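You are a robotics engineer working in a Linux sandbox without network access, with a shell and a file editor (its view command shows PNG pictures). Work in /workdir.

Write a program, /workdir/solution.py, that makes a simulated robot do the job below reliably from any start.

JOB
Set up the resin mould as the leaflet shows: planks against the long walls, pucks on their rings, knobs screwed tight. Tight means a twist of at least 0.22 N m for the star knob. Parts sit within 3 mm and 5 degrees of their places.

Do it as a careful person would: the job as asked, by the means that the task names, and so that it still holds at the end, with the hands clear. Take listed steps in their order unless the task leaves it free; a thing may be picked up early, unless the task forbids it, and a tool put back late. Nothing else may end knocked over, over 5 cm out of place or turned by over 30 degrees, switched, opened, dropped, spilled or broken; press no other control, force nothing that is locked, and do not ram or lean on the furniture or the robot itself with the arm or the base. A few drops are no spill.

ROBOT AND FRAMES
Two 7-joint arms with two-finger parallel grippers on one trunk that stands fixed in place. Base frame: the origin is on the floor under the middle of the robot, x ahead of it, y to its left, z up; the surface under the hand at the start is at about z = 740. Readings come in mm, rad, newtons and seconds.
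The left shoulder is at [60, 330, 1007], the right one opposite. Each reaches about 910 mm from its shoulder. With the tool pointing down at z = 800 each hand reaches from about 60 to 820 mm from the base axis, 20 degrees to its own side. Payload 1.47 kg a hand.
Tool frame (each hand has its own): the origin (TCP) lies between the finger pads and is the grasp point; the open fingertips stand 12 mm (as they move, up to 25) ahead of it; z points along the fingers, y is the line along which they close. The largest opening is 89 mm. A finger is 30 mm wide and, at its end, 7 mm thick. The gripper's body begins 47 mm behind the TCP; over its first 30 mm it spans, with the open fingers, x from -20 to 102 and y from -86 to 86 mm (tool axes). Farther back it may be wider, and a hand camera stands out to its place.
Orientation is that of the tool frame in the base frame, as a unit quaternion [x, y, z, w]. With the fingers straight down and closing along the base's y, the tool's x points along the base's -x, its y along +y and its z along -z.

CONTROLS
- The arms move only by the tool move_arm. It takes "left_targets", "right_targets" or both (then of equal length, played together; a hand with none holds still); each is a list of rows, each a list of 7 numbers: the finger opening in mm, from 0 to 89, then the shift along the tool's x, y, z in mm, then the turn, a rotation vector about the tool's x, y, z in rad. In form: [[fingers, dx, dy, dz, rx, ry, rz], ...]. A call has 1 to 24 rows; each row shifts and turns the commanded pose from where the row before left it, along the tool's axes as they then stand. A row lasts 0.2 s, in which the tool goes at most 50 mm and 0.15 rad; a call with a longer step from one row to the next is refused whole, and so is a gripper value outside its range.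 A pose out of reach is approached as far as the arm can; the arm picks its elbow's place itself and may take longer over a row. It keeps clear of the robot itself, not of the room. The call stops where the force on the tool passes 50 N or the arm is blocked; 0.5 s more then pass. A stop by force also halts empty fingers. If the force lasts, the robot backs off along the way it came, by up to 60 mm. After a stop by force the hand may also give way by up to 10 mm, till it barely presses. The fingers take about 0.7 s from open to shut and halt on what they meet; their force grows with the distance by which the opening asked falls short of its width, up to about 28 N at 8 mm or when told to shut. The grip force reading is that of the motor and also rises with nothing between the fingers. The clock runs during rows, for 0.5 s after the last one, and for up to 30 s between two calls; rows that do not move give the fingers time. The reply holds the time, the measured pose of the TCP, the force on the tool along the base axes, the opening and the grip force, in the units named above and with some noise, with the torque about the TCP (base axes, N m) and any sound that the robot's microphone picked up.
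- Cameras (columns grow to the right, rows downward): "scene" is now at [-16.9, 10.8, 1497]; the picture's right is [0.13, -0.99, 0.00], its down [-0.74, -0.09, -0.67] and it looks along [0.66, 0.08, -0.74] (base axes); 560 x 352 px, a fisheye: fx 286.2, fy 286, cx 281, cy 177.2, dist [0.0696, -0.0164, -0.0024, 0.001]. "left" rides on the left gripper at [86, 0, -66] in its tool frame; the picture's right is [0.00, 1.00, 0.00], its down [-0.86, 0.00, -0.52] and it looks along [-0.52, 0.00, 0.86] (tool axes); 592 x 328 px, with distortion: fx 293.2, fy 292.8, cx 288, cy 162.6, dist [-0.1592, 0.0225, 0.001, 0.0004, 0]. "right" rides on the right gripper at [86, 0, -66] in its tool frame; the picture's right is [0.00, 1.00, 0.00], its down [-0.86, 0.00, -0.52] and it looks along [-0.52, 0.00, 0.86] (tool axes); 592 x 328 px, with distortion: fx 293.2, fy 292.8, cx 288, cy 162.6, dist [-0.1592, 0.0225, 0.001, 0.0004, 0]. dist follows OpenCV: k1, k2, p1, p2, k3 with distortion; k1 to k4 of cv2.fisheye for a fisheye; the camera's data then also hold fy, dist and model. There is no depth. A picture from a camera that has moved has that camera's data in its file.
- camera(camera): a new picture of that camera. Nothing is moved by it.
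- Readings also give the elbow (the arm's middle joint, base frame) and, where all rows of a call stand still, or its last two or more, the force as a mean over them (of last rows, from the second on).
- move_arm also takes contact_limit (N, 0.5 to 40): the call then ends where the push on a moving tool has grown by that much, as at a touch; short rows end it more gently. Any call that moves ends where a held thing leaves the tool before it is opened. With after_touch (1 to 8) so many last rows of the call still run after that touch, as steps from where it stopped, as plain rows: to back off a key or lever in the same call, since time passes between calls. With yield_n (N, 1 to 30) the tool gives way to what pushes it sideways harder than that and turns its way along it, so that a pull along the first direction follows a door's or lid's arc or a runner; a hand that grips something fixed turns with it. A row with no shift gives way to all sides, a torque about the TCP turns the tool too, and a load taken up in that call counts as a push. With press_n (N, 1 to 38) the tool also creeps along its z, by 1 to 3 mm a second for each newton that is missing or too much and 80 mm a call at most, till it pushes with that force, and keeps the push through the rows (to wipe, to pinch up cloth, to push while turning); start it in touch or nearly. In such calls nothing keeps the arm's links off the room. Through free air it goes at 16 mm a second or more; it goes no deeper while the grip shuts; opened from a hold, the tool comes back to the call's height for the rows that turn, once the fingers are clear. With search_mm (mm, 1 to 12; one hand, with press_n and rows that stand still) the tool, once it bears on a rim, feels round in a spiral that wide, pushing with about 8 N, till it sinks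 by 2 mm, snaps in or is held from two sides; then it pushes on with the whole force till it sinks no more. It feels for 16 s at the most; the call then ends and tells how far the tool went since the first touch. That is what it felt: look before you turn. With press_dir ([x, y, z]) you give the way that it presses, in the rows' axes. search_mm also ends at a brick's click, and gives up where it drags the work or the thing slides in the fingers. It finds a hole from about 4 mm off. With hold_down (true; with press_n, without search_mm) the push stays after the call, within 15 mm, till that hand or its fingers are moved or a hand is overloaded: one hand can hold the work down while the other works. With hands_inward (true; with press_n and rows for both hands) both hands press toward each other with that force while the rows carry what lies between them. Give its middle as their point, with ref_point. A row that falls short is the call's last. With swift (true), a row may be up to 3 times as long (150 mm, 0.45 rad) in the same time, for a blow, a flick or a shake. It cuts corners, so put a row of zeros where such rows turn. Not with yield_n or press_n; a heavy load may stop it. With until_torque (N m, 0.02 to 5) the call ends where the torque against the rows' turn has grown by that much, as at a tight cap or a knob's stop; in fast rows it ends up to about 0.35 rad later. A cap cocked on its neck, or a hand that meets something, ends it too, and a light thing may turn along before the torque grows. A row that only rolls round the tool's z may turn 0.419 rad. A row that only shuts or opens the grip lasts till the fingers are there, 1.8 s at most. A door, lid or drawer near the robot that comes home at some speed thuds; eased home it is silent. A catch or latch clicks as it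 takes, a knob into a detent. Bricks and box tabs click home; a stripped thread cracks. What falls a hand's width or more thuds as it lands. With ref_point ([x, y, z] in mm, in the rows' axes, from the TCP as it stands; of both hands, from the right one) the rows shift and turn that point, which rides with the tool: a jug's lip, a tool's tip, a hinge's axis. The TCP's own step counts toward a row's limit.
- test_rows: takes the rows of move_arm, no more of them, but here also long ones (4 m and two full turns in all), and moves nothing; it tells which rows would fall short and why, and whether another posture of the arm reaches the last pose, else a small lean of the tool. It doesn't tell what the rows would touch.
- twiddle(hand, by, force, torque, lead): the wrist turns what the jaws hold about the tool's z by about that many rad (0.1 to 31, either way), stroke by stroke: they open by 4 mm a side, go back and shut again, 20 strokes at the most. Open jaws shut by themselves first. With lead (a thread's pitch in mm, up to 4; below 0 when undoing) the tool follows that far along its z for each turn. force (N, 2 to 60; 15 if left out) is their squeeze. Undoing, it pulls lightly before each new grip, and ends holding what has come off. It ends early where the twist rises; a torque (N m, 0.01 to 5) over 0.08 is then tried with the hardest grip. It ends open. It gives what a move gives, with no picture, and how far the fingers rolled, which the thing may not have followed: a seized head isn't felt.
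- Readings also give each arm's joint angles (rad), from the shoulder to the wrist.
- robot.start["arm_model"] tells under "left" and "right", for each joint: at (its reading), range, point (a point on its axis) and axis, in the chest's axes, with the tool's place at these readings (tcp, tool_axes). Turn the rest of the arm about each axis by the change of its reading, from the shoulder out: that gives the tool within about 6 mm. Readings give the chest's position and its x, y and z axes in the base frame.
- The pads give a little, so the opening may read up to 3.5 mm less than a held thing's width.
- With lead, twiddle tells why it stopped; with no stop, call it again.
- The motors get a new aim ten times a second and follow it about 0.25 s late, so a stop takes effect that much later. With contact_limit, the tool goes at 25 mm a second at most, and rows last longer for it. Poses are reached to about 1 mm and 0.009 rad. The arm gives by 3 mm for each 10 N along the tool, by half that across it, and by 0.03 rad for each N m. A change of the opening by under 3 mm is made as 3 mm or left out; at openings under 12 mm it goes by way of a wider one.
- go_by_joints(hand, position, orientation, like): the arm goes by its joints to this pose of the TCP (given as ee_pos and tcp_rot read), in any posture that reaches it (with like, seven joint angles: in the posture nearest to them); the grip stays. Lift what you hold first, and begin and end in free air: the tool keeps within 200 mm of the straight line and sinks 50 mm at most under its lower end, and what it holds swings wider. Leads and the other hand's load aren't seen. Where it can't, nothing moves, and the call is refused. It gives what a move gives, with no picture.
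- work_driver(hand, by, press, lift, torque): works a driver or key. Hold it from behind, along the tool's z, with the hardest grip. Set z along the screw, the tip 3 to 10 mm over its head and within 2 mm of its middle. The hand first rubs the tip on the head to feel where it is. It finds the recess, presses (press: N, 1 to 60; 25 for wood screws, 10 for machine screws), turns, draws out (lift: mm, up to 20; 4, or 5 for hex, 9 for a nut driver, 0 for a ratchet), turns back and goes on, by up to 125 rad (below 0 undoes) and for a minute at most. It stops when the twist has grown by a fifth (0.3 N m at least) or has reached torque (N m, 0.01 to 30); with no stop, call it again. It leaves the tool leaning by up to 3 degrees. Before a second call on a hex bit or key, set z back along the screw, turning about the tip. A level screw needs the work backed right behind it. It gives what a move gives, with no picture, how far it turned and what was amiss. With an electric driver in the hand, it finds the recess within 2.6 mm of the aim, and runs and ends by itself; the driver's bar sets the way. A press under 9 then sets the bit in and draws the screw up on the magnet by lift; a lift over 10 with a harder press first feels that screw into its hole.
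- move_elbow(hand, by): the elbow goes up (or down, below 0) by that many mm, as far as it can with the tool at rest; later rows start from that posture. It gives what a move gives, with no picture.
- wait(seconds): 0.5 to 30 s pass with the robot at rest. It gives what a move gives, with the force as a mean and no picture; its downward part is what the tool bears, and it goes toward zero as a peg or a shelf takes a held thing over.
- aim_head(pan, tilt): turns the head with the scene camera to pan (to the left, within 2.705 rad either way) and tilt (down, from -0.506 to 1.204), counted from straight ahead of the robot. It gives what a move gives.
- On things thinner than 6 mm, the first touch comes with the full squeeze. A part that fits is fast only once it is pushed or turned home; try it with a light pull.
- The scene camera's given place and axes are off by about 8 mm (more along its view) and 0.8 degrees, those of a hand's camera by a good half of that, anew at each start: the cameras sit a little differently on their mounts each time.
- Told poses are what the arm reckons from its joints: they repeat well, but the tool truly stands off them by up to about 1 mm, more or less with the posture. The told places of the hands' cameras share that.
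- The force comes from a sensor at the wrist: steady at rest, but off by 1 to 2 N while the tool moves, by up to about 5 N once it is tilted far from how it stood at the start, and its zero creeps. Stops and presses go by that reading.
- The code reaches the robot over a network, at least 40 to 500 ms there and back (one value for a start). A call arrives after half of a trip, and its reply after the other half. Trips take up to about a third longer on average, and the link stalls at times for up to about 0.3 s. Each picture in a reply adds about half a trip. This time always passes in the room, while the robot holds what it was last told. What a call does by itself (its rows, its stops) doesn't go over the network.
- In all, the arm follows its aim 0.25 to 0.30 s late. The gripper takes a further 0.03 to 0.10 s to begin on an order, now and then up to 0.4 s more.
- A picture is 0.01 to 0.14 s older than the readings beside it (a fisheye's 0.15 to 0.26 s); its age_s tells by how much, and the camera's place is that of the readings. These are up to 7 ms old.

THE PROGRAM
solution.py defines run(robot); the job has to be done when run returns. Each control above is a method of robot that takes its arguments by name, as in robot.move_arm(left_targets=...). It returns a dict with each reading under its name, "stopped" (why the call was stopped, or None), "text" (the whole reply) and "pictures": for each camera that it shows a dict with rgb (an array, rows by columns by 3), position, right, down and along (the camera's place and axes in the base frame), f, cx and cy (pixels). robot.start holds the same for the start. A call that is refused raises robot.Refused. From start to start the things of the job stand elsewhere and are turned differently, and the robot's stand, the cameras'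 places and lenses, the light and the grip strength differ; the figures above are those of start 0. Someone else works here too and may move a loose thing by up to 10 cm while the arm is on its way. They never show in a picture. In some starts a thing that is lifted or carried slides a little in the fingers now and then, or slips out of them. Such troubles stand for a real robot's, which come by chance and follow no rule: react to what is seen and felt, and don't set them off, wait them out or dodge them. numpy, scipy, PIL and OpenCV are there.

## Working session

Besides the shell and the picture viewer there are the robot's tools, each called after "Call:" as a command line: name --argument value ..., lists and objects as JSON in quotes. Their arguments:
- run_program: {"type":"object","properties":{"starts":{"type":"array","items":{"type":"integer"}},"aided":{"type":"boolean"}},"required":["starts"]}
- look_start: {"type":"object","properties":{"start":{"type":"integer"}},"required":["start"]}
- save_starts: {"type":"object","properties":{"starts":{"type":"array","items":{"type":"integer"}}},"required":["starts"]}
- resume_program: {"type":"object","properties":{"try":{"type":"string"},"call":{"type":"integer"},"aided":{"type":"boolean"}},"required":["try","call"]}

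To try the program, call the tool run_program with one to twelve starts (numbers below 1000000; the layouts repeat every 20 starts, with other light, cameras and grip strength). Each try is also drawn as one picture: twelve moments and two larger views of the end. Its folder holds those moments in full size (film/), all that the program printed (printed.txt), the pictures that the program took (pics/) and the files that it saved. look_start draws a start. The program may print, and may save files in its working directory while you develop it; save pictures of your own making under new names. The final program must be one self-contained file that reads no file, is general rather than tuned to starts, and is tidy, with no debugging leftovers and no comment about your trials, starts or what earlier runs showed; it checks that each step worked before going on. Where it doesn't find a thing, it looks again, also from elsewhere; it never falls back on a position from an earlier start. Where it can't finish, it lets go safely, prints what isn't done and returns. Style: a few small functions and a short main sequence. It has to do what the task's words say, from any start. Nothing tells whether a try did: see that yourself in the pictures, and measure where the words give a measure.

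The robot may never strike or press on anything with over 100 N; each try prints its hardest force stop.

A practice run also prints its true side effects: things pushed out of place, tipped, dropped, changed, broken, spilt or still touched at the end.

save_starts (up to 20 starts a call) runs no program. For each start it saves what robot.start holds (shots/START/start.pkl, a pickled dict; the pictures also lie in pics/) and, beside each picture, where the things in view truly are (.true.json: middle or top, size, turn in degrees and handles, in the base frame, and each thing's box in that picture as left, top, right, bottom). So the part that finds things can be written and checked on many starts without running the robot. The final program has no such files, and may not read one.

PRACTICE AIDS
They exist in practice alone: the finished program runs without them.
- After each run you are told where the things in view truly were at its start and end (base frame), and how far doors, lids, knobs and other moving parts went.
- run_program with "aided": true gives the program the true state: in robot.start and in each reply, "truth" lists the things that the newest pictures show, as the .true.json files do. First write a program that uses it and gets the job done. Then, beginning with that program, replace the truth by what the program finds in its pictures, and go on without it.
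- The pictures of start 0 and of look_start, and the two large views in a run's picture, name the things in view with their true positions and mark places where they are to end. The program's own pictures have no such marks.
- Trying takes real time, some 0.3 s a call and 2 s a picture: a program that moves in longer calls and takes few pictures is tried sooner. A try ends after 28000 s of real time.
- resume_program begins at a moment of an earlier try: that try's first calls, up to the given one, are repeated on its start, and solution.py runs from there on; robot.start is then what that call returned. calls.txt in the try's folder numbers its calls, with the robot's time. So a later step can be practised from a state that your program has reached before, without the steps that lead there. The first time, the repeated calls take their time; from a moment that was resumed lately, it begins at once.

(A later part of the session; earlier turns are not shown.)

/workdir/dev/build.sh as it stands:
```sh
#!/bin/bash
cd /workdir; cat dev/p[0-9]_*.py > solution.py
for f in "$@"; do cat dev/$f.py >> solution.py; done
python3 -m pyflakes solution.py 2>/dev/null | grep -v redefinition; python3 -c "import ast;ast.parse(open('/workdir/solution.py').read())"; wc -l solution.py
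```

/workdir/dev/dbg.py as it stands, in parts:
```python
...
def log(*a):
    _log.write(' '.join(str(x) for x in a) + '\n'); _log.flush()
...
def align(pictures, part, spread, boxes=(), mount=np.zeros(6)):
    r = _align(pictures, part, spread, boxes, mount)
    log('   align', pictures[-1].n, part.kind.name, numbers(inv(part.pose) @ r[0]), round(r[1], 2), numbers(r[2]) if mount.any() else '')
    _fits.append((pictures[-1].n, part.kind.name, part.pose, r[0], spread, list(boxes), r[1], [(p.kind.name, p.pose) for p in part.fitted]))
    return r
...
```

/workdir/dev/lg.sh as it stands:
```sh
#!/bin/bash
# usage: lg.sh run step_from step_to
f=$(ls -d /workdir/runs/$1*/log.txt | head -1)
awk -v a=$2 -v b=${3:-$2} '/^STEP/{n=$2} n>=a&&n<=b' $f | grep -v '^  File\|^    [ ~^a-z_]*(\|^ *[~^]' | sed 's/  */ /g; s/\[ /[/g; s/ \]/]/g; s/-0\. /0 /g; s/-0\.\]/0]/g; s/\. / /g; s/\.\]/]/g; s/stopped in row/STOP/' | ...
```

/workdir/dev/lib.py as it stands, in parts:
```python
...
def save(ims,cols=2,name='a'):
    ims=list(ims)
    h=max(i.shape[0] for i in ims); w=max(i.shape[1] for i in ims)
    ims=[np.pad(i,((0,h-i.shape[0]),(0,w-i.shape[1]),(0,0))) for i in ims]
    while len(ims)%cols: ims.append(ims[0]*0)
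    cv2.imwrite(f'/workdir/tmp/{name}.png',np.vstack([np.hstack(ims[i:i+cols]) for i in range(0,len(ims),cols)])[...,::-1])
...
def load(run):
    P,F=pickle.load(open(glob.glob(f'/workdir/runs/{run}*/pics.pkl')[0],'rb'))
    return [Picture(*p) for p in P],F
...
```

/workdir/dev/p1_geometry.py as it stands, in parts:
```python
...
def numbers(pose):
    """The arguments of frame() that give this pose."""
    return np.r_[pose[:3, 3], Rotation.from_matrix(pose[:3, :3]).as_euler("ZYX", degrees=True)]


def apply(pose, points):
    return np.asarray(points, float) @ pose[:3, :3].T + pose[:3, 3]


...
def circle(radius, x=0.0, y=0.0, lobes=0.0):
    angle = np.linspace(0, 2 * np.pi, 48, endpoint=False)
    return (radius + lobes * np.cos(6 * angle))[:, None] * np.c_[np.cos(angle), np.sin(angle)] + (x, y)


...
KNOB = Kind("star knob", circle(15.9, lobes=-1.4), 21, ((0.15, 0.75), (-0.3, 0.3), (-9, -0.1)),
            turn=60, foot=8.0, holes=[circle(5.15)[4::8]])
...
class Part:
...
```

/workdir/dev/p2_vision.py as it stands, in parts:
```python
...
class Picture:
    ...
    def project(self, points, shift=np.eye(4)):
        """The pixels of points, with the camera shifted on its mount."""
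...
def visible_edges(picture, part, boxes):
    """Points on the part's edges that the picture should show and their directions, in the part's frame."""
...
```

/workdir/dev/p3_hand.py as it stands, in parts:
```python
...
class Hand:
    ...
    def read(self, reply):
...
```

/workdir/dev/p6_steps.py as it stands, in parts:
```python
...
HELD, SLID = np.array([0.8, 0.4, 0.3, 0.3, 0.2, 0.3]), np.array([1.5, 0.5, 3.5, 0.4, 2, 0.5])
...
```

```bash
cd /workdir; cat > dev/t16.py <<'E'
exec(open('dev/lib.py').read())
ims=[]
for run,ns in (('020_start7',[78,82,90]),('020_start9',[77,83,89]),('020_start15',[92,102,105])):
    P,F=load(run)
    for n in ns:
        f=[f for f in F if f[0]==n and f[1]=='star knob'][0]
        pic=P[n]; c=pic.project(apply(f[2],(0,0,15)))
        x0,y0=int(c[0])-70,int(c[1])-70; s=3.5
        im=np.pad(pic.data['rgb'],((100,100),(100,100),(0,0)))[y0+100:y0+240,x0+100:x0+240]
        im=(255*(im/255.)**0.6).astype(np.uint8)
        im=cv2.resize(im,None,fx=s,fy=s,interpolation=cv2.INTER_CUBIC)
        Q,_=visible_edges(pic,Part(KNOB,f[2]),[])
        for u in (pic.project(apply(f[2],Q))-(x0,y0)+.5)*s-.5: cv2.circle(im,(int(round(u[0])),int(round(u[1]))),1,(255,255,0),-1)
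        print(run,n,numbers(inv(f[2])@pic.hand),pic.fingers and '', )
        ims.append(im)
save(ims,3)
E
python3 dev/t16.py
```

```text
020_start7 78 [-2.67  0.   33.6   0.   -9.96  0.  ] 
020_start7 82 [ -7.64   0.    33.9    0.   -19.9   -0.  ] 
020_start7 90 [ -3.39  -0.    33.2    0.   -10.16  -0.  ] 
020_start9 77 [ -8.8    0.    34.     0.   -20.12   0.  ] 
020_start9 83 [ -7.25   0.    34.6    0.   -20.04  -0.  ] 
020_start9 89 [ -7.39   0.    35.2   -0.   -19.96  -0.  ] 
020_start15 92 [-13.2    0.    35.3   -0.   -29.77   0.  ] 
020_start15 102 [-11.84   0.    34.9   -0.   -29.69   0.  ] 
020_start15 105 [-11.95   0.    34.7    0.   -30.22   0.  ] 
```

View /workdir/tmp/a.png

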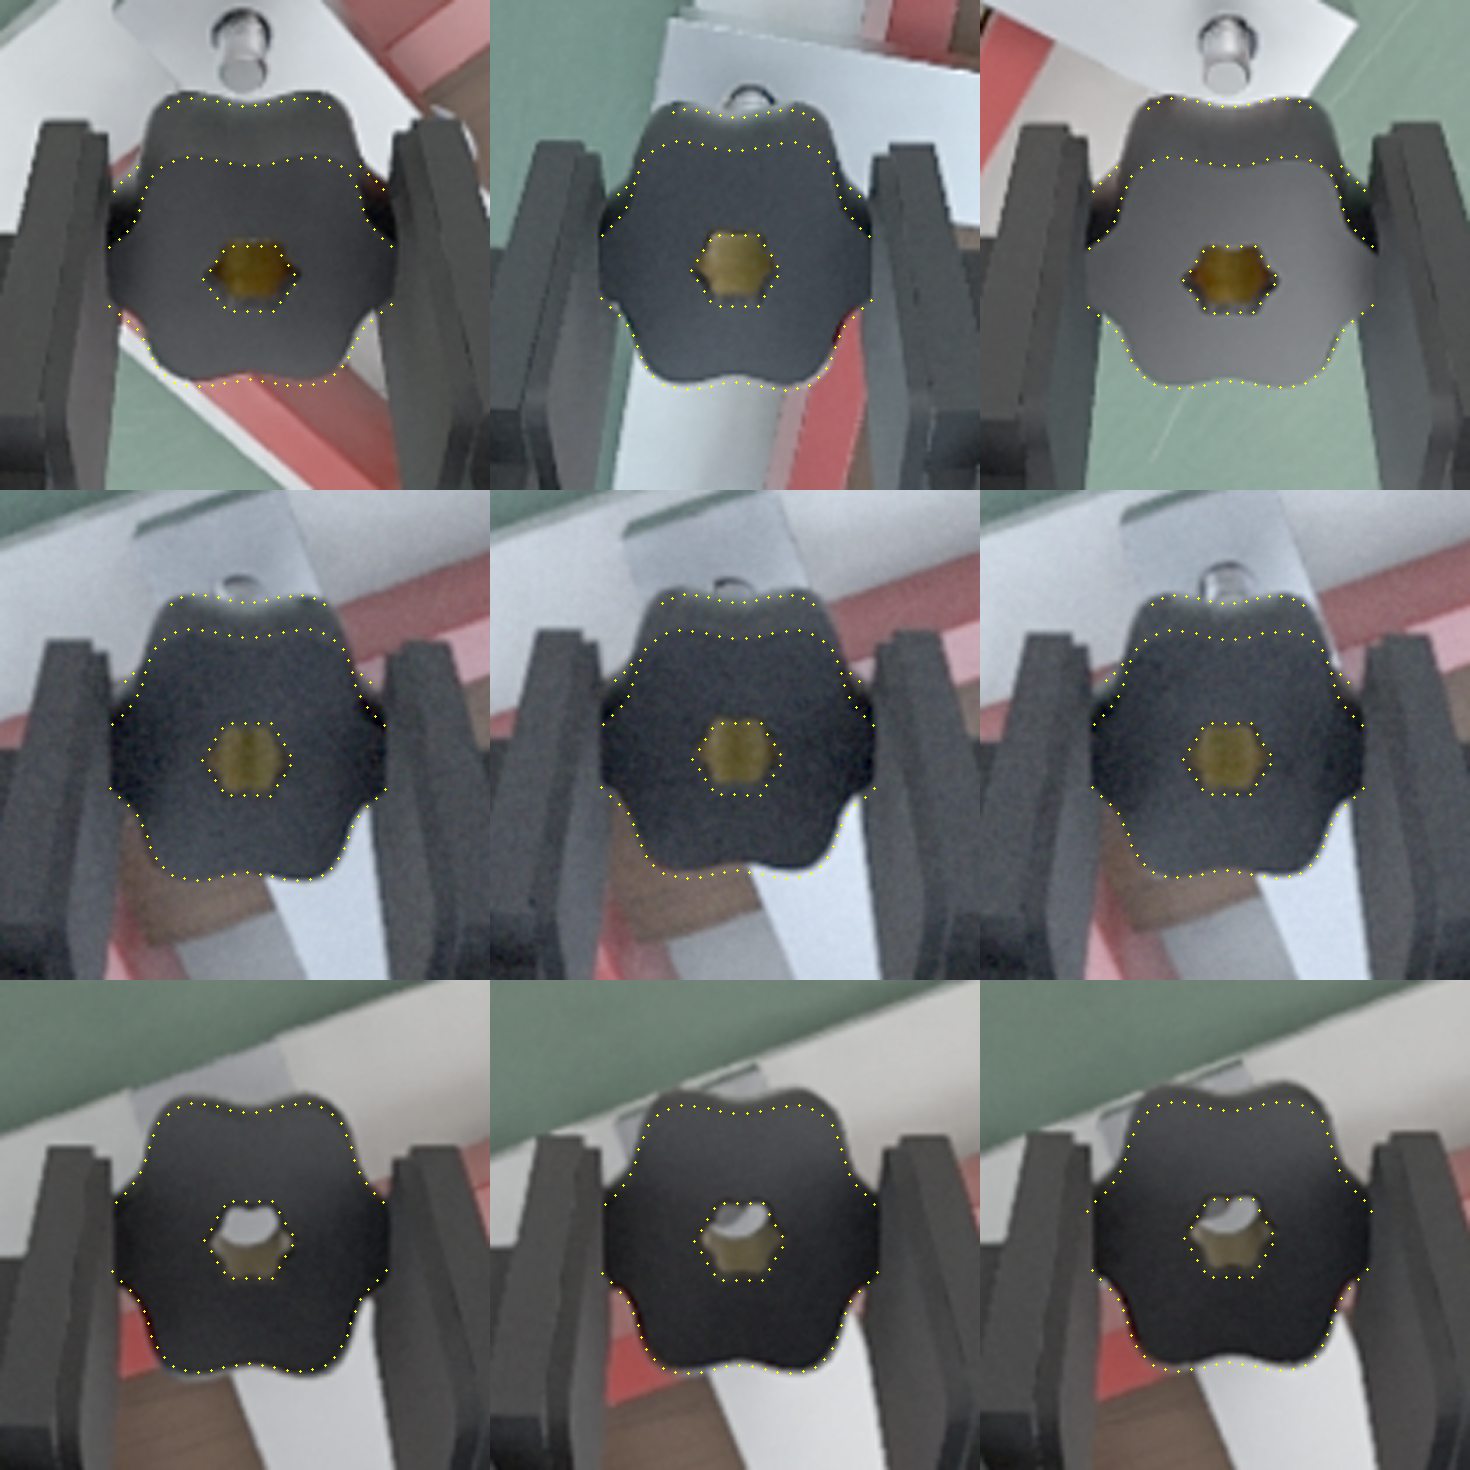

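```bash
cd /workdir; dev/lg.sh 020_start15 14 | head -48; python3 - <<'E'
import json,glob
f=sorted(glob.glob('/workdir/shots/0/**/*.true.json',recursive=True))[0]
d=json.load(open(f))
d=d if isinstance(d,list) else d.get('things',d)
seen=set()
for t in d:
    if t['name'] not in seen: print({k:v for k,v in t.items() if k not in('box',)}); seen.add(t['name'])
E
```

```text
STEP 14 star knob [105 68] call 494 base [691.2 5.8 -6]
 495 r 16 [-294.5 -559.5 260 -29 0 0] err [1.1 -1.5 1 0.3 0.4 0.2] F [-0.4 0.2 0.1] T [-6 -8 0] w 34.8 
TRUE clamp bar [684.0, -62.0, 802.0] -6.0 tilt 0 rel [0 -68 62]
 way left cost 8.3 grasp [-12.3 0 34.8 0 -30 0] goal [105 68 69 -20 0 0] slack 73 28 True
 498 l 16 [-240.8 -109.2 131.8 51 -30 0] err [-1.5 0.2 -1.5 -0.2 0 0.1] F [0.3 -0.3 -0.2] T [9 1 2] w 43.5 
 align 89 star knob [-2.1 0.1 0 21.3 0 0] 0.75 
 align 89 star knob [-0.2 2.5 0 27.9 0 0] 0.49 
 align 89 star knob [-2.2 0 0 0 0 0] 0.56 
identify [('star knob', 0.66), ('star knob', 0.75)]
 way left cost 8.8 grasp [-12.3 0 34.8 0 -30 0] goal [105 68 69 -20 0 0] slack 82 28 True
 502 l 38 [-224 -94.1 131.8 -159 -30 0] err [0.4 0.5 -0.8 0.3 -0.2 -0.2] F [-0.1 0.3 -0.4] T [-2 3 2] w 43.5 
 align 90 star knob [0.3 -0.4 0 0.2 0 0] 0.82 
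 align 90 star knob [1 -0.7 0 -6.7 0 0] 0.67 
 align 90 star knob [4 -1.2 0 -6.8 0 0] 0.65 
identify [('star knob', 0.78), ('star knob', 0.76)]
 way left cost 8.7 grasp [-12.3 0 34.8 0 -30 0] goal [105 68 69 -20 0 0] slack 92 28 True
 506 l 42 [-237.6 -110.6 131.8 74.2 -30 0] err [0.6 -0.6 -0.8 -0.1 -0.2 -0.1] F [0.1 -0.5 -0.4] T [14 -1 2] w 43.5 
 align 91 star knob [-0.2 0.4 0 0.4 0 0] 0.81 
 align 91 star knob [-0.8 0.5 0 4.5 0 0] 0.45 
 align 91 star knob [1.2 -1.1 0 -6.7 0 0] 0.62 
identify [('star knob', 0.68), ('star knob', 0.75)]
 way left cost 8.7 grasp [-12.3 0 34.8 0 -30 0] goal [105 68 69 -20 0 0] slack 92 28 True
 509 l 1 [-238 -110.7 131.8 74.2 -30 0] err [-0.3 0 0.1 -0.4 0.2 0.3] F [0.3 -0.2 -0.2] T [9 1 3] w 43.5 
 510 l 2 [-238 -110.7 63.8 74.2 -30 0] err [0.6 0.7 0 0.2 -0.3 -0.1] F [0.4 -0.3 -0.4] T [13 2 4] w 43.5 
 511 l 6 [-238 -110.7 34.8 74.2 -30 0] err [-0.1 0.4 0.2 -0.1 0.3 0.3] F [0.3 -0.2 -0.2] T [10 0 3] w 43.5 
 512 l 1 [-238.1 -110.3 35 74.1 -29.7 0.3] err [0.1 -1.4 0.3 0 0 -0.2] F [0.3 0.3 2.2] T [14 0 2] w 31.9 
 513 l 5 [-238.3 -111.6 132.3 74.2 -29.8 0] err [-0.7 0 -1.8 0.1 -0.3 0.1] F [0.3 0.1 -1.1] T [10 0 2] w 31.9 
 514 l 13 [92.6 72.5 146.3 -20 -29.8 0] err [0 0.8 0 0 0.1 0.1] F [0.6 -0.1 -0.4] T [0 9 -7] w 31.9 
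 align 92 star knob [-0.7 -0.5 0.1 0 0 0.1] 0.41 
 align 92 star knob [0.7 0.1 8.4 0 1.6 -0.1] 0.71 
 align 92 base [-0.6 0.4 0 0 0 0] 0.89 
 517 l 2 [91.1 72.9 116.5 -20 -31.4 0.1] err [-0.2 0.6 -0.1 0.1 0.1 0.1] F [0.2 -0.3 -0.6] T [0 1 -5] w 31.9 
 518 l 4 [91.1 72.9 106.5 -20 -31.4 0.1] err [0.8 -0.1 3.8 -0.4 -0.1 -0.1] F [0.8 -0.1 0.7] T [16 0 -3] w 31.9 STOP 4 (left ha 
 519 l 17 [91.1 72.9 109.1 -20.4 -31.5 0] err [0.7 -0.1 1.2 0.3 -0.3 -0.1] F [2.8 1 1.5] T [3 -5 1] w 31.9 
 520 l 2 [91.1 72.9 106.5 -20 -31.4 0.1] err [0.7 -0.1 3.8 0 -0.3 -0.1] F [3.9 -0.3 0.3] T [-1 1 -3] w 31.9 STOP 2 (left ha 
 521 l 17 [91.1 72.9 109.1 -20 -31.7 -0.1] err [-0.5 0.2 1.2 0.2 0.2 0.1] F [3 1.3 1.8] T [-7 -4 0] w 31.9 
 522 l 2 [91.1 72.9 106.5 -20 -31.4 0.1] err [-0.5 0.2 3.8 0.2 -0.2 0] F [1.4 0.4 0.9] T [0 -1 -4] w 31.9 STOP 2 (left ha 
 523 l 17 [91.1 72.9 109.1 -19.8 -31.5 0.1] err [-0.5 0.3 1.2 -0.4 0 0] F [-0.5 1.3 2.4] T [1 2 1] w 31.9 
 524 l 2 [91.1 72.9 106.5 -20 -31.4 0.1] err [-0.5 0.3 3.8 0 -0.1 0.1] F [0.7 0.1 1] T [1 -1 -2] w 31.9 STOP 2 (left ha 
TROUBLE the star knob doesn't go in
 525 r 1 [-292.3 -561.7 261 -28.7 0.4 0.2] err [0 0.3 0.3 0 -0.1 -0.2] F [-0.7 0.4 0.2] T [-9 -12 0] w 34.8 
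 526 l 2 [90.6 73.2 137 -20.1 -31.5 0.2] err [-1.2 -1.6 -4.2 -0.1 0.6 -0.1] F [-0.2 -0.2 -2.4] T [-5 -9 -5] w 31.9 [-2.4 -0.9 2.6 1.3 0.8 0.6 -0.6]
 527 l 13 [-237.8 -113.7 127.5 74.3 -31.4 0.1] err [2 1.9 3 0.3 -0.1 0] F [0.6 0.2 -0.8] T [10 2 4] w 31.9 [-1.4 -1.2 1.8 1.4 0.6 1.5 1.7]
 528 l 5 [-237.8 -113.7 50.5 74.3 -31.4 0.1] err [-0.1 -2.3 -0.1 -0.2 0.4 -0.2] F [0.2 -0.4 -0.5] T [12 -1 3] w 31.9 
 529 l 10 [-237.8 -113.7 26.5 74.3 -31.4 0.1] err [-0.1 0 8.6 0.2 -0.1 0] F [0.3 -0.2 0.1] T [9 -2 3] w 31.9 STOP 9 (left ha 
 530 l 1 [-237.9 -113.8 35.1 74.4 -31.5 0.1] err [0 -0.1 0 0 0 0] F [0.2 -0.2 -0.2] T [10 -1 3] w 38.4 
 531 l 5 [-237.8 -113.7 127.5 74.3 -31.4 0.1] err [-0.4 -0.3 0 0.1 0 0.1] F [0.2 -0.1 -0.4] T [10 -2 1] w 38.4 
STEP 14 star knob [105 68] call 531 base [690.6 6.2 -6]
{'name': 'long mould wall', 'centre': [492.0, 212.0, 761.0], 'size': [288.0, 12.0, 42.0], 'yaw': -6.0, 'tilt': 0, 'foot_top_z': [740.0, 782.0]}
{'name': 'short mould wall', 'centre': [484.0, -341.0, 761.0], 'size': [147.0, 12.0, 42.0], 'yaw': -5.0, 'tilt': 0, 'foot_top_z': [740.0, 782.0]}
{'name': 'clamp bar', 'centre': [459.0, -202.0, 747.0], 'size': [244.0, 28.0, 14.0], 'yaw': -6.0, 'tilt': 0, 'foot_top_z': [740.0, 754.0]}
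{'name': 'pale oak plank', 'centre': [606.0, 335.0, 750.0], 'size': [238.0, 52.0, 20.0], 'yaw': 0.0, 'tilt': 0, 'foot_top_z': [740.0, 760.0]}
{'name': 'dark oak plank', 'centre': [440.0, 456.0, 750.0], 'size': [238.0, 52.0, 20.0], 'yaw': -174.0, 'tilt': 0, 'foot_top_z': [740.0, 760.0]}
{'name': 'bow tie', 'centre': [563.0, -433.0, 748.0], 'size': [28.0, 72.0, 16.0], 'yaw': 77.0, 'tilt': 0, 'foot_top_z': [740.0, 756.0]}
{'name': 'pressure puck', 'centre': [303.0, 200.0, 748.0], 'size': [28.0, 28.0, 17.0], 'yaw': -90.0, 'tilt': 0, 'foot_top_z': [740.0, 757.0]}
{'name': 'star knob', 'centre': [295.0, -64.0, 750.0], 'size': [37.0, 32.0, 21.0], 'yaw': -96.0, 'tilt': 0, 'foot_top_z': [740.0, 761.0]}
```

```bash
cd /workdir; for d in runs/0{08,09,1,2}*; do [ -f $d/log.txt ] || continue; python3 - $d <<'P'
import sys,re
d=sys.argv[1]; out=[]; step=''; prev=89
for l in open(d+'/log.txt'):
    if l.startswith('STEP'): step=l.split()[1]
    m=re.search(r"\] w ([\d.]+) ?(.*)",l)
    if m:
        w=float(m.group(1))
        if w<4 and 'stopped' in m.group(2) and prev>8: out.append('slip@'+step)
        prev=w
    if l.startswith('TROUBLE'): out.append('T'+step+':'+l[12:30].strip())
print(d[5:],'steps to',step,' '.join(out)[:330])
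P
done
```

```text
009_start0 steps to short 
010_start0 steps to bow 
010_start4 steps to short 
011_start0 steps to short 
011_start4 steps to dark 
013_start0 steps to long slip@long
013_start4 steps to short slip@short
014_start10 steps to  T:left camera's pict T:left camera's pict T:left camera's pict T:left camera's pict
014_start8 steps to  T:left camera's pict T:left camera's pict T:left camera's pict T:left camera's pict
015_start10 steps to 3 T3:part doesn't go ho T3:part doesn't go ho T3:part doesn't go ho T3:part doesn't go ho
015_start8 steps to 3 T3:part doesn't go ho T3:part doesn't go ho T3:part doesn't go ho T3:part doesn't go ho
016_start10 steps to 5 slip@1 T1:long wall slipped slip@3 T3:short wall slipped T5:dark plank slipped T5:ay to take the dar T5:ay to take the dar T5:ay to take the dar
016_start8 steps to 14 slip@13 T13:clamp bar slipped T14:fingers missed the T14:star knob is not w T14:star knob is not w T14:star knob is not w
017_start0 steps to 11 slip@10 T10:puck slipped out T11:base is not where T11:base is not where T11:base is not where T11:base is not where T11:base is not where T11:base is not where
018_start0 steps to 16 T16:star knob doesn't T16:base is not where T16:base is not where T16:base is not where T16:base is not where T16:base is not where
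019_start0 steps to 29 
020_start15 steps to 14 T2:base is not where T2:base is not where T2:base is not where T14:star knob doesn't T14:star knob keeps ch T14:star knob doesn't T14:star knob doesn't T14:star knob doesn't T14:star knob doesn't
020_start2 steps to 3 slip@3 T3:short wall slipped T3:ay to take the lyi T3:ay to take the lyi T3:ay to take the lyi T3:ay to take the lyi T3:ay to take the lyi
020_start7 steps to 23 T12:fingers missed the
020_start9 steps to 14 T14:star knob is not w T14:star knob is not i T14:star knob is not i T14:star knob is not i T14:star knob is not i T14:star knob is not i
```

```bash
cd /workdir; for d in 013_start0 013_start4 016_start10 016_start8 017_start0 020_start2; do echo == $d; grep -B1 -E "\] w [0-3]\.[0-9] stopped|\] w (0|1|2)[0-9]?\.[0-9] stopped in row [0-9]+ \(the" runs/$d/log.txt | sed 's/  */ /g' | cut -c1-190 | head -9; done; grep -h "left the\|leaves\|slipp" runs/*/calls.txt | head -5; ls runs/020_start2; cat runs/020_start2/printed.txt | tail -5; cat dev/resume.sh
```

```text
== 013_start0
 83 l 1 [-14.3 259.5 37.9 11.4 0.1 -0.3] err [-0.1 0.1 0.2 0. -0.6 -0. ] F [0.2 0.2 0. ] T [-2. -7. -1.] w 11.9 J 
 84 l 5 [-14.5 260.1 135.1 11.4 -0.4 -0. ] err [ 0.5 -0.5 1.5 -0. 0.1 0.1] F [-0.3 -0.2 0.5] T [ 2. -4. 0.] w 0.0 stopped in row 5 (left ha J 
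== 013_start4
 141 r 1 [ 2.8 -337.2 37. 11.2 0.1 -0.1] err [ 0. -0.2 -0.1 0. 0. 0. ] F [ 0.3 0.1 -0.2] T [-3. 3. 2.] w 12.0 J 
 142 r 5 [ 2.8 -337.2 133.9 11.4 0.1 -0. ] err [-0.9 -0.3 -0.3 0.2 -0.3 -0.2] F [-0.1 0.3 -0.3] T [-3. -1. 1.] w 0.0 stopped in row 5 (right h J 
== 016_start10
 62 l 1 [-20.3 204.7 38.8 -0.1 -0.1 0. ] err [ 0.3 0.4 -0.4 0. -0. -0.2] F [-0.4 0. 0.7] T [ 0. -7. 1.] w 12.2 
 63 l 5 [-20. 205.1 135.4 -0.1 -0.1 0. ] err [ -0.1 -1. -17.9 -0.1 -0.2 0.4] F [-0.6 0. 0.1] T [ 1. -7. 1.] w 0.0 stopped in row 5 (left ha [-0.1 0.3 0.5 2. -0.2 0.8 0.4]
--
 137 r 1 [ 87.3 -367.2 35.8 -9.2 -0. 0. ] err [ 0.2 -0.1 0.2 -0.1 0. 0. ] F [0.2 0.4 0.5] T [-8. 0. 0.] w 12.2 
 138 r 5 [ 87.5 -367. 133. -9. -0. 0. ] err [-0.4 0.1 -0.5 0.3 -0.1 0. ] F [-0.2 0.2 0.1] T [-3. -1. 0.] w 0.0 stopped in row 5 (right h 
== 016_start8
 395 r 1 [ 4.2 -204.5 26.9 7. -0. 0.3] err [-0.1 -0.1 -0.1 0. 0. 0. ] F [-0.2 -0.1 0.1] T [-3. -2. 2.] w 27.9 
 396 r 5 [ 4.1 -204.9 123.8 7. -0. 0. ] err [ -0.4 0.1 -29. 0.1 -0. 0.3] F [-0.2 0.2 -0.4] T [-3. -2. 1.] w 0.0 stopped in row 4 (right h [ 0.2 0.3 -0. 2. 0. 0.8 0.1]
== 017_start0
 338 l 1 [-193. -24.2 27.1 -48.4 -0. -0. ] err [ 0.1 -0.2 0.3 0. 0. 0. ] F [ 0.2 -0.4 0.3] T [2. 3. 0.] w 28.1 
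 339 l 5 [-193.3 -24.8 124.4 -48.3 -0. -0. ] err [-0.1 0.2 0. -0.1 -0.1 0.1] F [ 0.4 -0.1 0.1] T [-1. 6. 0.] w 0.0 stopped in row 5 (left ha 
== 020_start2
 173 l 1 [-139.1 38.6 48.8 -90.1 -10.1 0.2] err [-0.1 -0. -0.1 -0. 0.1 0.1] F [-0.6 1. 0.7] T [-11. -6. 1.] w 11.9 
 174 l 5 [-139.1 38.6 145.7 -89.9 -10. -0. ] err [ 0.3 0.2 0.4 -0. -0.1 -0.1] F [-0.5 0.9 0.3] T [-11. -7. 0.] w 0.0 stopped in row 5 (left ha 
calls.txt
film
film.png
log.txt
pics
pics.pkl
printed.txt
solution.py
states.pkl
truth.pkl
3 no way to take the lying short wall to its place
3 no way to take the lying short wall to its place
3 no way to take the lying short wall to its place
EXC Trouble('no way to take the lying short wall to its place')
calls 216 time 398.1
#!/bin/bash
# usage: resume.sh run step [call]
cd /workdir; dev/build.sh dbg
python3 - $1 $2 $3 <<'P'
import pickle,sys,glob,base64
s=list(pickle.load(open(glob.glob(f'/workdir/runs/{sys.argv[1]}*/states.pkl')[0],'rb'))[int(sys.argv[2])])
if len(sys.argv)>3: s[0]=int(sys.argv[3])
open('/workdir/solution.py','a').write('import base64\n_RESUME = pickle.loads(base64.b64decode(%r))\n'%base64.b64encode(pickle.dumps(s)))
print('resume at call',s[0])
P
```

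```bash
cd /workdir; python3 - <<'E'
import pickle,glob,numpy as np
for r in ('016_start10','016_start8','017_start0','020_start2'):
    try: T=pickle.load(open(f'runs/{r}/truth.pkl','rb'))
    except Exception as e: print(r,e); continue
    print('==',r); seen=[]
    for i,(n,tr) in enumerate(T):
        for t in tr:
            if t['centre'][2]<766 and not any(u['name']==t['name'] and np.linalg.norm(np.subtract(u['centre'],t['centre']))<2 for u in seen):
                near=min([u for u in seen if u['name']==t['name']],key=lambda u:np.linalg.norm(np.subtract(u['centre'],t['centre'])),default=None)
                if near and np.linalg.norm(np.subtract(near['centre'],t['centre']))<45: print(n,t['name'],near['centre'],near['yaw'],'->',t['centre'],t['yaw'],t['tilt'])
                seen.append(t)
E
grep -A12 "^ *339 l" runs/017_start0/log.txt | cut -c1-150; grep -A8 "^ *396 r" runs/016_start8/log.txt | cut -c1-150;  grep -A9 "^ *63 l" runs/016_start10/log.txt | cut -c1-150; grep -A9 "^ *138 r" runs/016_start10/log.txt | cut -c1-150
```

```text
016_start10 [Errno 2] No such file or directory: 'runs/016_start10/truth.pkl'
016_start8 [Errno 2] No such file or directory: 'runs/016_start8/truth.pkl'
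017_start0 [Errno 2] No such file or directory: 'runs/017_start0/truth.pkl'
== 020_start2
27 star knob [514.0, -153.0, 750.0] -39.0 -> [510.0, -165.0, 754.0] -8.0 49
29 star knob [510.0, -165.0, 754.0] -8.0 -> [501.0, -176.0, 754.0] -20.0 49
31 pressure puck [521.0, 172.0, 748.0] -92.0 -> [515.0, 175.0, 748.0] -92.0 0
31 pressure puck [508.0, 119.0, 748.0] -92.0 -> [497.0, 121.0, 748.0] -84.0 0
31 star knob [517.0, -1.0, 750.0] -95.0 -> [506.0, -18.0, 750.0] -83.0 0
  339 l 5 [-193.3  -24.8  124.4  -48.3   -0.    -0. ] err [-0.1  0.2  0.  -0.1 -0.1  0.1] F [ 0.4 -0.1  0.1] T [-1.  6.  0.] w 0.0 stopped in row 5 (l
TROUBLE the puck slipped out
  340 r 1 [ -94.7 -540.4  260.1  -29.1    0.3    0.3] err [ 0.5  0.5 -0.   0.1  0.1 -0. ] F [0.2 0.  0.3] T [-1.  2.  0.] w 34.5  
  341 l 1 [-193.3  -24.5  137.   -48.4   -0.1    0.1] err [ 0.4 -0.5  0.2  0.  -0.  -0. ] F [ 0.6 -0.2 -0.1] T [-1.  9.  1.] w 0.0  
STEP 10 puck [-50.  68.] call 341 base [490.8   6.7  -6. ]
  342 l 14 [-203.9  494.6  260.    41.     0.    -0. ] err [-0.5  0.7 -0.2  0.2  0.2 -0.2] F [ 0.1 -0.5  0. ] T [6. 3. 0.] w 0.0  
  way right cost 4.7 grasp [ 0.   0.  27.3  0.   0.   0. ] goal [-50.  68.  38.  -0.   0.   0.] slack 30 67 True
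  345 r 14 [-194.6  -22.2  124.3   66.     0.     0. ] err [ 0.8 -1.4 -0.7 -0.2 -0.1 -0.1] F [ 0.3 -0.2  0.3] T [4. 2. 1.] w 40.3  
   align 41 star knob [ 0.7 -0.1 -0.  -4.7 -0.   0. ] 0.76 
   align 41 puck [-0.  -1.5  0.  -8.7 -0.  -0. ] 0.86 
identify [('puck', 0.91)]
  way left cost 4.7 grasp [ 0.   0.  27.3  0.   0.   0. ] goal [-50.  68.  38.  -0.   0.   0.] slack 29 50 True
  348 r 14 [ -94.7 -539.6  260.   -29.    -0.    -0. ] err [ 1.3  2.7  0.8  0.3 -0.1 -0.1] F [ 0.5 -0.2  0. ] T [3. 5. 1.] w 40.3  
  396 r 5 [   4.1 -204.9  123.8    7.    -0.     0. ] err [ -0.4   0.1 -29.    0.1  -0.    0.3] F [-0.2  0.2 -0.4] T [-3. -2.  1.] w 0.0 stopped in ro
TROUBLE the clamp bar slipped out
  397 l 1 [-308.4  536.3  258.9   40.7    0.2   -0.4] err [ 0.4 -1.  -0.1  0.  -0.   0.1] F [0.  0.1 0.5] T [-2.  0.  3.] w 32.5  
  398 r 1 [   3.7 -204.8  130.     7.    -0.     0.3] err [-0.7 -0.2 -0.1  0.   0.   0. ] F [-0.5  0.5 -0.3] T [-9. -6.  2.] w 0.0  
STEP 13 clamp bar [  0. -68.] call 398 base [591.4 -44.1  -5.9]
  399 r 10 [-201.3 -499.1  260.   -29.1    0.    -0. ] err [ 0.4 -0.4  0.2  0.1  0.3  0.1] F [ 0.   0.4 -0.1] T [-5.  1.  0.] w 0.0  
  way right cost 3.5 grasp [32.   0.  26.8  0.   0.   0. ] goal [ -0. -68.  55.   0.   0.   0.] slack 48 78 True
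  402 r 11 [  76.1 -189.1  123.8   10.1    0.     0. ] err [ 1.2 -0.2 -0.5 -0.   0.  -0.5] F [-0.1  0.   0. ] T [ 0. -2.  2.] w 40.1  
  405 r 2 [   2.3 -202.3  123.8   10.1    0.     0. ] err [ 0.8  0.   0.2 -0.1 -0.1 -0. ] F [-0.1  0.2  0. ] T [-3. -2.  1.] w 40.1  
  63 l 5 [-20.  205.1 135.4  -0.1  -0.1   0. ] err [ -0.1  -1.  -17.9  -0.1  -0.2   0.4] F [-0.6  0.   0.1] T [ 1. -7.  1.] w 0.0 stopped in row 5 (le
TROUBLE the long wall slipped out
  64 l 1 [-20.1 204.1 130.   -0.1  -0.3   0.4] err [-0.2 -0.   0.1  0.  -0.  -0. ] F [-0.3 -0.4  0. ] T [ 6. -5.  1.] w 0.0  
  65 r 1 [-150.8 -494.4  260.4  -29.1    0.1   -0. ] err [ 0.2 -0.1 -0.4  0.  -0.   0. ] F [0.2 0.3 0.1] T [-4.  2.  1.] w 88.9  
STEP 1 long wall [76.  0.] call 65 base [540.8 -43.5  -5.9]
  66 l 11 [-258.   539.7  260.    40.9   -0.     0. ] err [-0.1  0.8 -0.2 -0.1  0.   0. ] F [-0.1 -0.9  0.2] T [14. -3.  0.] w 0.0  
  way left cost 0.7 grasp [  0.    0.   38.9 180.    0.    0. ] goal [76.  0. 12. 90.  0.  0.] slack 49 44 True
  69 l 12 [ 51.8 204.3 135.9  -0.7  -0.    0. ] err [ 0.7 -0.2  0.2  0.4  0.3  0.1] F [-0.2 -0.3  0. ] T [ 5. -3.  1.] w 23.9  
  72 l 2 [-23.2 205.2 135.9  -0.7  -0.    0. ] err [ 0.2  0.4 -0.5 -0.1 -0.2  0.1] F [-0.2 -0.3  0.2] T [ 5. -3.  0.] w 23.9  
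   align 18 long wall [-2.3  1.6  0.   0.3 -0.  -0. ] 0.73 
  138 r 5 [  87.5 -367.   133.    -9.    -0.     0. ] err [-0.4  0.1 -0.5  0.3 -0.1  0. ] F [-0.2  0.2  0.1] T [-3. -1.  0.] w 0.0 stopped in row 5 (r
TROUBLE the short wall slipped out
  139 l 1 [-254.7  540.6  261.4   40.8   -0.1   -0.1] err [-0.6  1.  -0.2  0.   0.  -0. ] F [-0.4 -0.4  0. ] T [ 5. -7.  0.] w 18.2  
  140 r 1 [  87.2 -366.9  132.5   -8.7   -0.1    0. ] err [0.3 0.  0.  0.  0.  0. ] F [0.1 0.3 0.1] T [-4.  2.  1.] w 0.0  
STEP 3 short wall [  0. 126.] call 140 base [539.8 -45.   -5.7]
  141 r 8 [-151.9 -492.4  260.   -29.3    0.     0. ] err [ 0.4 -0.4  0.2  0.1 -0.2  0.1] F [0.  0.4 0.3] T [-5.  0.  1.] w 0.0  
  way right cost 0.2 grasp [ 8.   0.  36.9  0.   0.   0. ] goal [  0. 126.  12.  -0.   0.  -0.] slack 56 72 True
  144 r 8 [  94.5 -365.4  133.9   -8.1   -0.     0. ] err [-1.1 -0.5  0.3 -0.2 -0.  -0.2] F [ 0.1  0.3 -0.1] T [-3.  0.  1.] w 23.9  
   align 29 short wall [ 4.2 -1.5  0.   0.7 -0.   0. ] 0.93 
  way right cost 0.2 grasp [ 8.   0.  36.9  0.   0.   0. ] goal [  0. 126.  12.  -0.   0.  -0.] slack 55 72 True
```

```bash
cd /workdir; cat > dev/t17.py <<'E'
exec(open('dev/lib.py').read())
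import itertools
cases=[]
for run in ('020_start7','020_start9','020_start15','019_start0'):
    P,F=load(run); byn={}
    for f in F:
        if f[1]=='star knob': byn.setdefault(f[0],[]).append(f)
    for n,fs in byn.items():
        if np.allclose(fs[0][4],HELD): cases.append(('held',P[n],fs[0][2],[],HELD))
        elif fs[0][2][2,3]<745:
            f=max(fs,key=lambda f:f[6]); cases.append(('table',P[n],f[3],f[5],np.array([1,1,0,4,0,0.])))
        else: cases.append(('stud',P[n],fs[0][3],fs[0][5],np.array([1,1,.5,3,0,0.])))
print({k:sum(c[0]==k for c in cases) for k in('held','table','stud')})
cases=[c for c in cases if c[0]!='table']+[c for c in cases if c[0]=='table'][::3]
_bg=best_guess
def ev(R,l,h,foot,hole,full=False):
    k=replace(KNOB,outline=circle(R,lobes=-l),height=h,foot=foot,holes=[circle(hole)[4::8]])
    out={}
    for t,p,pose,boxes,sp in cases:
        out.setdefault(t,[]).append(align([p],Part(k,pose),sp,boxes)[1])
    if full: print({t:np.round(v,2) for t,v in out.items()})
    return np.mean([np.mean(v) for v in out.values()])+0.3*min(out['held']),{t:round(float(np.mean(v)),2) for t,v in out.items()},round(min(out['held']),2)
best_guess=lambda *a: np.zeros(12)
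x=[15.9,1.4,21,8,5.15]; b=ev(*x); print(x,b)
for it in range(3):
    for i,st in enumerate((.3,.2,1,1,.35)):
        for s in (1,-1):
            while True:
                y=list(x); y[i]=round(y[i]+s*st/(1+it*.5),2); c=ev(*y)
                if c[0]>b[0]: x,b=y,c; print(x,b)
                else: break
ev(*x,True)
E
time python3 dev/t17.py
```

```text
{'held': 18, 'table': 34, 'stud': 8}
[15.9, 1.4, 21, 8, 5.15] (np.float64(0.7963417934330068), {'held': 0.57, 'stud': 0.8, 'table': 0.7}, np.float64(0.35))
[15.9, 1.6, 21, 8, 5.15] (np.float64(0.8138767070231204), {'held': 0.57, 'stud': 0.82, 'table': 0.73}, np.float64(0.36))
[15.9, 1.8, 21, 8, 5.15] (np.float64(0.8201549505194353), {'held': 0.58, 'stud': 0.83, 'table': 0.74}, np.float64(0.36))
[15.9, 1.8, 21, 7.5, 5.15] (np.float64(0.8223567172602417), {'held': 0.58, 'stud': 0.84, 'table': 0.73}, np.float64(0.36))
{'held': array([0.74, 0.5 , 0.85, 0.79, 0.44, 0.41, 0.5 , 0.46, 0.46, 0.36, 0.36, 0.38, 0.4 , 0.41, 0.78, 0.84, 0.85, 0.88]), 'stud': array([0.79, 0.77, 0.88, 0.76, 0.92, 0.84, 0.85, 0.88]), 'table': array([0.87, 0.81, 0.81, 0.8 , 0.83, 0.  , 0.82, 0.8 , 0.68, 0.52, 0.94, 0.89])}
real	0m22.233s
user	0m20.973s
sys	0m1.336s
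```

```bash
cd /workdir; cat dev/t9.py; cat dev/t8.py | head -40
```

```text
exec(open('/workdir/dev/lib.py').read())
lay=pickle.load(open('/workdir/tmp/lay.pkl','rb'))
R=FakeRobot(); H=[Hand(R,s) for s in('left','right')]
t=time.time()
for s in [int(a) for a in sys.argv[1:]] or range(20):
    b,parts=lay[s]; loose=[Part(BYNAME[n],p) for n,p in parts]
    table=apply(b,[(-290,-700,0),(450,-700,0),(450,650,0),(-290,650,0)])[:,:2].astype(np.float32)
    fixed=[Part(BASE,b),Part(LEAFLET,b@frame(207,0,0,90))]; out=[]
    for k,pl in STEPS:
        goals=goals_for(k,b@pl)
        c=[(plan(H,p,goals,boxes_of(o for o in loose+fixed if o is not p)),p) for p in loose if p.kind is k]
        if not c: p=Part(k,b@frame(-200,-250)); loose.append(p); c=[(plan(H,p,goals,boxes_of(o for o in loose+fixed if o is not p)),p)]
        ok=[x for x in c if x[0]]
        def say(P): g=numbers(P.grasp); return '%s%d/%d%s%s'%(P.hand.side[0],round(-g[4]/10),P.cost,'*' if k is LONG_WALL and abs(g[0])>70 else '','L%d'%abs(numbers(P.goal)[5]) if abs(numbers(P.goal)[5])>1 else '')
        if ok:
            P,p=min(ok,key=lambda x:x[0].cost); out.append(say(P))
            if k is KNOB:
                ob=boxes_of(o for o in loose+fixed if o is not p)
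                out[-1]+=':%d'%max(np.diff(free_arc(P.hand,P.goal,g,ob))[0] for _,g in grasps(KNOB))
        else:
            p=c[0][1]; ob=boxes_of(o for o in loose+fixed if o is not p); t1=time.time()
            P=plan_with_rest(H,p,goals,ob,resting_places(k,fixed[0],table,ob))
            out.append('[%s %s %s %.0fs]'%(say(P),numbers(inv(b)@P.goal)[:4].round(),say(plan(H,Part(k,P.goal),goals,ob)),time.time()-t1) if P else '--')
        loose.remove(p); fixed.append(Part(k,b@pl))
    print(s,numbers(b)[:2].round(),' '.join(out),flush=True)
print(time.time()-t)
# layouts: truth parts + base/leaflet from the start's scene picture
exec(open('/workdir/dev/lib.py').read())
import json
K={'long':LONG_WALL,'short':SHORT_WALL,'pale':PALE_PLANK,'dark':DARK_PLANK,'clamp':BAR,'bow':BOW_TIE,'pressure':PUCK,'star':KNOB}
lay={}
for s in range(20):
    st=pickle.load(open(f'/workdir/shots/{s}/start.pkl','rb')); d=st['pictures']['scene']
    T=[]
    for f in glob.glob(f'/workdir/shots/{s}/pics/*.true.json'):
        j=json.load(open(f)); j=j['things'] if isinstance(j,dict) else j
        for t in j:
            if t['name'].split()[0] in K and not any(t['centre']==u['centre'] for u in T): T.append(t)
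    parts=[Part(K[t['name'].split()[0]],frame(*t['centre'][:2],740,t['yaw']+(90 if t['name'].startswith('bow') else 0))) for t in T]
    pic=Picture(d,camera_pose(d)); P=np.array([p.pose[:2,3] for p in parts]); lo,hi=P.min(0)-40,P.max(0)+40
    table=np.array([lo,(hi[0]+250,lo[1]),(hi[0]+250,hi[1]),(lo[0],hi[1])])
    F=Finder(pic,table); pk=F.find(PUCK,4)
    Q=np.array([p.pose[:2,3] for p in parts if p.kind is PUCK])
    dd=[(Q-p.pose[:2,3])[norm(Q-p.pose[:2,3],axis=1).argmin()] for p in pk]; off=np.median(dd,0) if dd else np.zeros(2)
    lw=min([p.pose[1,3] for p in parts if p.kind is LONG_WALL]); xs=np.mean(Q[:,0])
    best=max((align([pic],Part(BASE,frame(xs+190+dx-off[0],lw-205+dy-off[1],740,-6)),ON_TABLE*(3,3,0,.5,0,0)) for dx in(-30,0,30) for dy in(-20,10,40)),key=lambda r:r[1])
    b=frame(*off)@best[0]
    lay[s]=(b,[(p.kind.name,p.pose) for p in parts]); print(s,numbers(b)[[0,1,3]].round(),round(best[1],2),len(parts),end=' | ')
pickle.dump(lay,open('/workdir/tmp/lay.pkl','wb'))
```

```bash
cd /workdir; dev/lg.sh 020_start7 10 | tail -13; dev/lg.sh 020_start9 10 | tail -13; python3 - <<'E'
exec(open('dev/lib.py').read())
for r in ('020_start7','020_start9','020_start15'):
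    T=pickle.load(open(f'runs/{r}/truth.pkl','rb')); S=pickle.load(open(f'runs/{r}/states.pkl','rb'))
    b=S[14][2]; seen={}
    for n,tr in T:
        if r=='020_start15' and n>91: break
        for t in tr:
            if t['centre'][2]>766:
                c=apply(inv(b),t['centre']); seen[(t['name'][:9],round(c[0]/30),round(c[1]/30))]=c[:2].round(1)
    print(r,' '.join(f'{k[0]}{v}' for k,v in sorted(seen.items())))
E
```

```text
 321 l 6 [-49.5 68 123.5 0 0 0] err [0.4 -0.8 -0.7 -0.5 -0.1 0.1] F [-0.2 -0.7 0] T [9 -3 2] w 27.6 
 align 57 puck [0.1 0 0 0 0 0] 0.86 
 align 57 puck [0.1 0.1 3.9 0 0 0] 0.85 
 align 57 base [-0.3 -0.1 0 0 0 0] 0.51 
 324 l 3 [-49.6 67.9 69.5 0 0 0] err [-0.8 -0.5 0.3 -0.1 0 -0.4] F [-0.3 -0.6 -0.4] T [8 -1 3] w 27.6 
 325 l 3 [-49.6 67.9 64.5 0 0 0] err [1.6 -0.2 0.1 -0.1 0.1 0.2] F [0 -0.7 0.6] T [8 2 3] w 27.6 
 326 l 1 [-48.1 67.7 64.6 -0.1 0.1 0.2] err [-0.2 0.1 0 0 0 0] F [0 -0.6 0.3] T [9 1 3] w 27.6 
 327 l 9 [-48.3 67.8 64.6 -0.1 0.1 0.2] err [0.3 -0.5 -0.1 0 -0.2 -0.2] F [0.1 -0.5 4.7] T [4 -1 4] w 27.6 
 328 l 1 [-47.9 67.4 64.5 -0.1 -0.1 0] err [-0.1 0.1 0 0 0 0] F [-0.1 -0.7 0.2] T [10 -1 3] w 34.3 
 329 l 3 [-49.6 67.9 123.5 0 0 0] err [-1 0.5 -3.2 -0.1 0.3 0.3] F [-0.2 -0.3 0.1] T [5 -2 3] w 34.3 
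 align 58 base [-0.3 0 0 0.1 0 0] 0.62 
 align 58 puck [2.1 -0.3 0.2 0 0 0] 0.7 
check puck [2.1 -0.3 0.2 0 0 0] 0.7
 323 l 6 [-50.4 68 124.4 0 0 0] err [1 -1 -0.8 -0.3 0.1 0.1] F [-0.5 -0.7 0.1] T [9 -9 -1] w 27.8 
 align 57 puck [-0.4 0.1 0 0 0 0] 0.74 
 align 57 puck [-0.5 0.1 3.9 0 -0.5 -0.1] 0.9 
 align 57 base [-0.1 -0.3 0 0.1 0 0] 0.58 
 326 l 3 [-49.9 67.9 70.4 0 0 0] err [0 0.2 0.2 -0.3 0 0.2] F [-0.4 -0.7 0.1] T [10 -3 -1] w 27.8 
 327 l 3 [-49.9 67.9 65.4 0 0 0] err [-0.1 0 0 0.2 0.5 0.1] F [-0.1 -1.1 0.4] T [17 -4 -1] w 27.8 STOP 3 (left ha 
 328 l 1 [-50 67.8 65.4 0.2 0.5 0.1] err [-0.1 0 0 0 0 0] F [-0.3 -1 0.4] T [15 -6 0] w 27.8 
 329 l 9 [-50.1 67.8 65.4 0.2 0.5 0.1] err [1.5 -0.5 0.2 0 -0.4 -0.4] F [-1.2 -0.9 6] T [23 -3 0] w 27.8 
 330 l 1 [-48.6 67.4 65.6 0.1 0.1 -0.3] err [0 -0.1 0 0 0 0] F [-0.3 -1 0.3] T [15 -4 -1] w 34.4 
 331 l 3 [-49.9 67.9 124.4 0 0 0] err [-1.4 0.7 -4.6 0.2 0.2 0.1] F [-0.6 -0.9 -0.2] T [14 -7 -2] w 34.4 [0.2 0.5 0.3 1.6 -0.2 1 0.5]
 align 58 base [0 0.1 0 0 0 0] 0.58 
 align 58 puck [1.7 0 0.2 0 0 0] 0.59 
check puck [1.7 0 0.2 0 0 0] 0.59
020_start7 bow tie[1.2 0. ] clamp bar[ -0.2 -67.4] clamp bar[ 0.5 68.3] dark oak [44.3  1.3] long moul[-76.2   0.4] long moul[74.4  1.3] long moul[76.6 -0.5] mould bas[ 0.2 -0.1] pale oak [-42.1   0.8] pressure [-49.3 -68.3] pressure [-47.8  68.5] pressure [ 49.1 -67.6] pressure [51.6 69.3] short mou[  -0.4 -125.7] short mou[  0.7 126.6] star knob[-105.7  -66.8] star knob[-105.1   68.9] star knob[-104.6  -67.7] star knob[-104.9   66.9] star knob[104.9  68.6] star knob[105.4 -68. ] star knob[105.   67.6]
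020_start9 bow tie[ 0.6 -0.8] clamp bar[  0.5 -67.2] clamp bar[-0.5 68.4] dark oak [43.8 -0.4] long moul[-76.9   0.2] long moul[75.  -0.2] long moul[76.  -0.1] mould bas[-0.4  0.1] pale oak [-43.6  -0.4] pressure [-49.6 -69.4] pressure [-49.7  67.3] pressure [ 49.8 -68.1] pressure [50.  66.6] short mou[  -0.4 -126.6] short mou[ -0.4 125.7] star knob[103.9  70.2] star knob[106.2  67.4]
020_start15 bow tie[7.3 0.1] clamp bar[  5.4 -69.3] clamp bar[ 8.4 67.5] dark oak [32.5 -0.7] dark oak [50.5 -0.1] long moul[-70.    0.3] long moul[82.8 -2.3] mould bas[ 6.4 -1. ] pale oak [-36.9   0.2] pressure [-46.  -66.8] pressure [-44.  -66.7] pressure [-40.8  67.1] pressure [ 55.5 -67.9] pressure [58.8 64.9] short mou[   4.4 -126.6] short mou[  9.3 125.8]
```

```bash
cd /workdir; timeout 550 python3 dev/t9.py 2 3 15 19
```

```text
2 [694.  57.] [l0/17 [-25.   0.  18.  90.] l3/16L8 2s] l0/0 [r0/4 [-200. -120.    0.  135.] l1/3 2s] r1/1 [l2/25 [-200.  360.    0.   90.] l3/20 0s] l1/14 [r0/9 [-200. -300.    0.   -0.] l1/8 0s] l1/4 l2/5 l0/3 l0/3 [r1/4 [-200.  120.    0.   90.] l1/1 1s] r0/3 l3/6:110 r3/10:90 l0/1:275 r0/0:275
3 [643.  11.] r4/10 l0/0 [r0/5 [-25.   0.  18.  90.] l0/0 2s] r0/0 l1/15 l1/14 r0/4 l1/4 r1/4 l0/3 l0/4 r0/7 r1/1 l2/3:140 r2/3:145 r0/0:275 r0/2:275
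15 [690.   6.] r4/30L4 l0/0 r4/6 r0/0 l2/24 l0/15 r1/6 l2/5 r1/6 l0/3 r0/4 r2/13 r1/2 l3/8:95 r3/4:110 r0/1:275 r0/0:275
19 [ 592. -145.] r0/1 l0/0 r0/0 r0/0 [l0/16 [-20. 240.   0.   0.] r1/16 1s] l1/16 r0/5 r0/3 r0/3 l0/4 r0/5 r0/1 r0/2 r1/2:275 r0/1:275 r1/2:275 r1/2:275
35.17667317390442
```

```bash
cd /workdir; python3 - <<'E'
import glob,re
for kind in ('long wall','plank'):
    out=[]
    for d in sorted(glob.glob('runs/01[5-9]*/log.txt')+glob.glob('runs/02*/log.txt')):
        L=open(d).read().split('\n')
        for i,l in enumerate(L):
            if l.startswith('identify') and kind in l and 'lying' not in l.split(')')[0]:
                al=[]
                j=i-1
                while L[j].startswith('   align'): al.append(L[j]); j-=1
                al=[float(a.split(']')[1].split()[0]) for a in al[::-1] if kind in a and 'lying' not in a]
                out.append(d[5:8]+':'+'/'.join('%.2f'%a for a in al[-6:]))
    print(kind,' '.join(out))
E
```

```text
long wall 017:0.41/0.44/0.44/0.41 017:0.96/0.55 020:0.94/0.83/0.79/0.93 020:0.95/0.80/0.91/0.75 020:0.92/0.78 020:0.94/0.81 020:0.79/0.90 020:0.79/0.93 020:0.82/0.94 020:0.92/0.75 020:0.93/0.78 020:0.93/0.80 020:0.79/0.93 020:0.92/0.75 020:0.81/0.97 020:0.97/0.80 020:0.83/0.93
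plank 017:0.80/0.40 017:0.80/0.44 020:0.84/0.65/0.79/0.46 020:0.75/0.46 020:0.83/0.40 020:0.85/0.52 020:0.80/0.66/0.74/0.56 020:0.81/0.56
```

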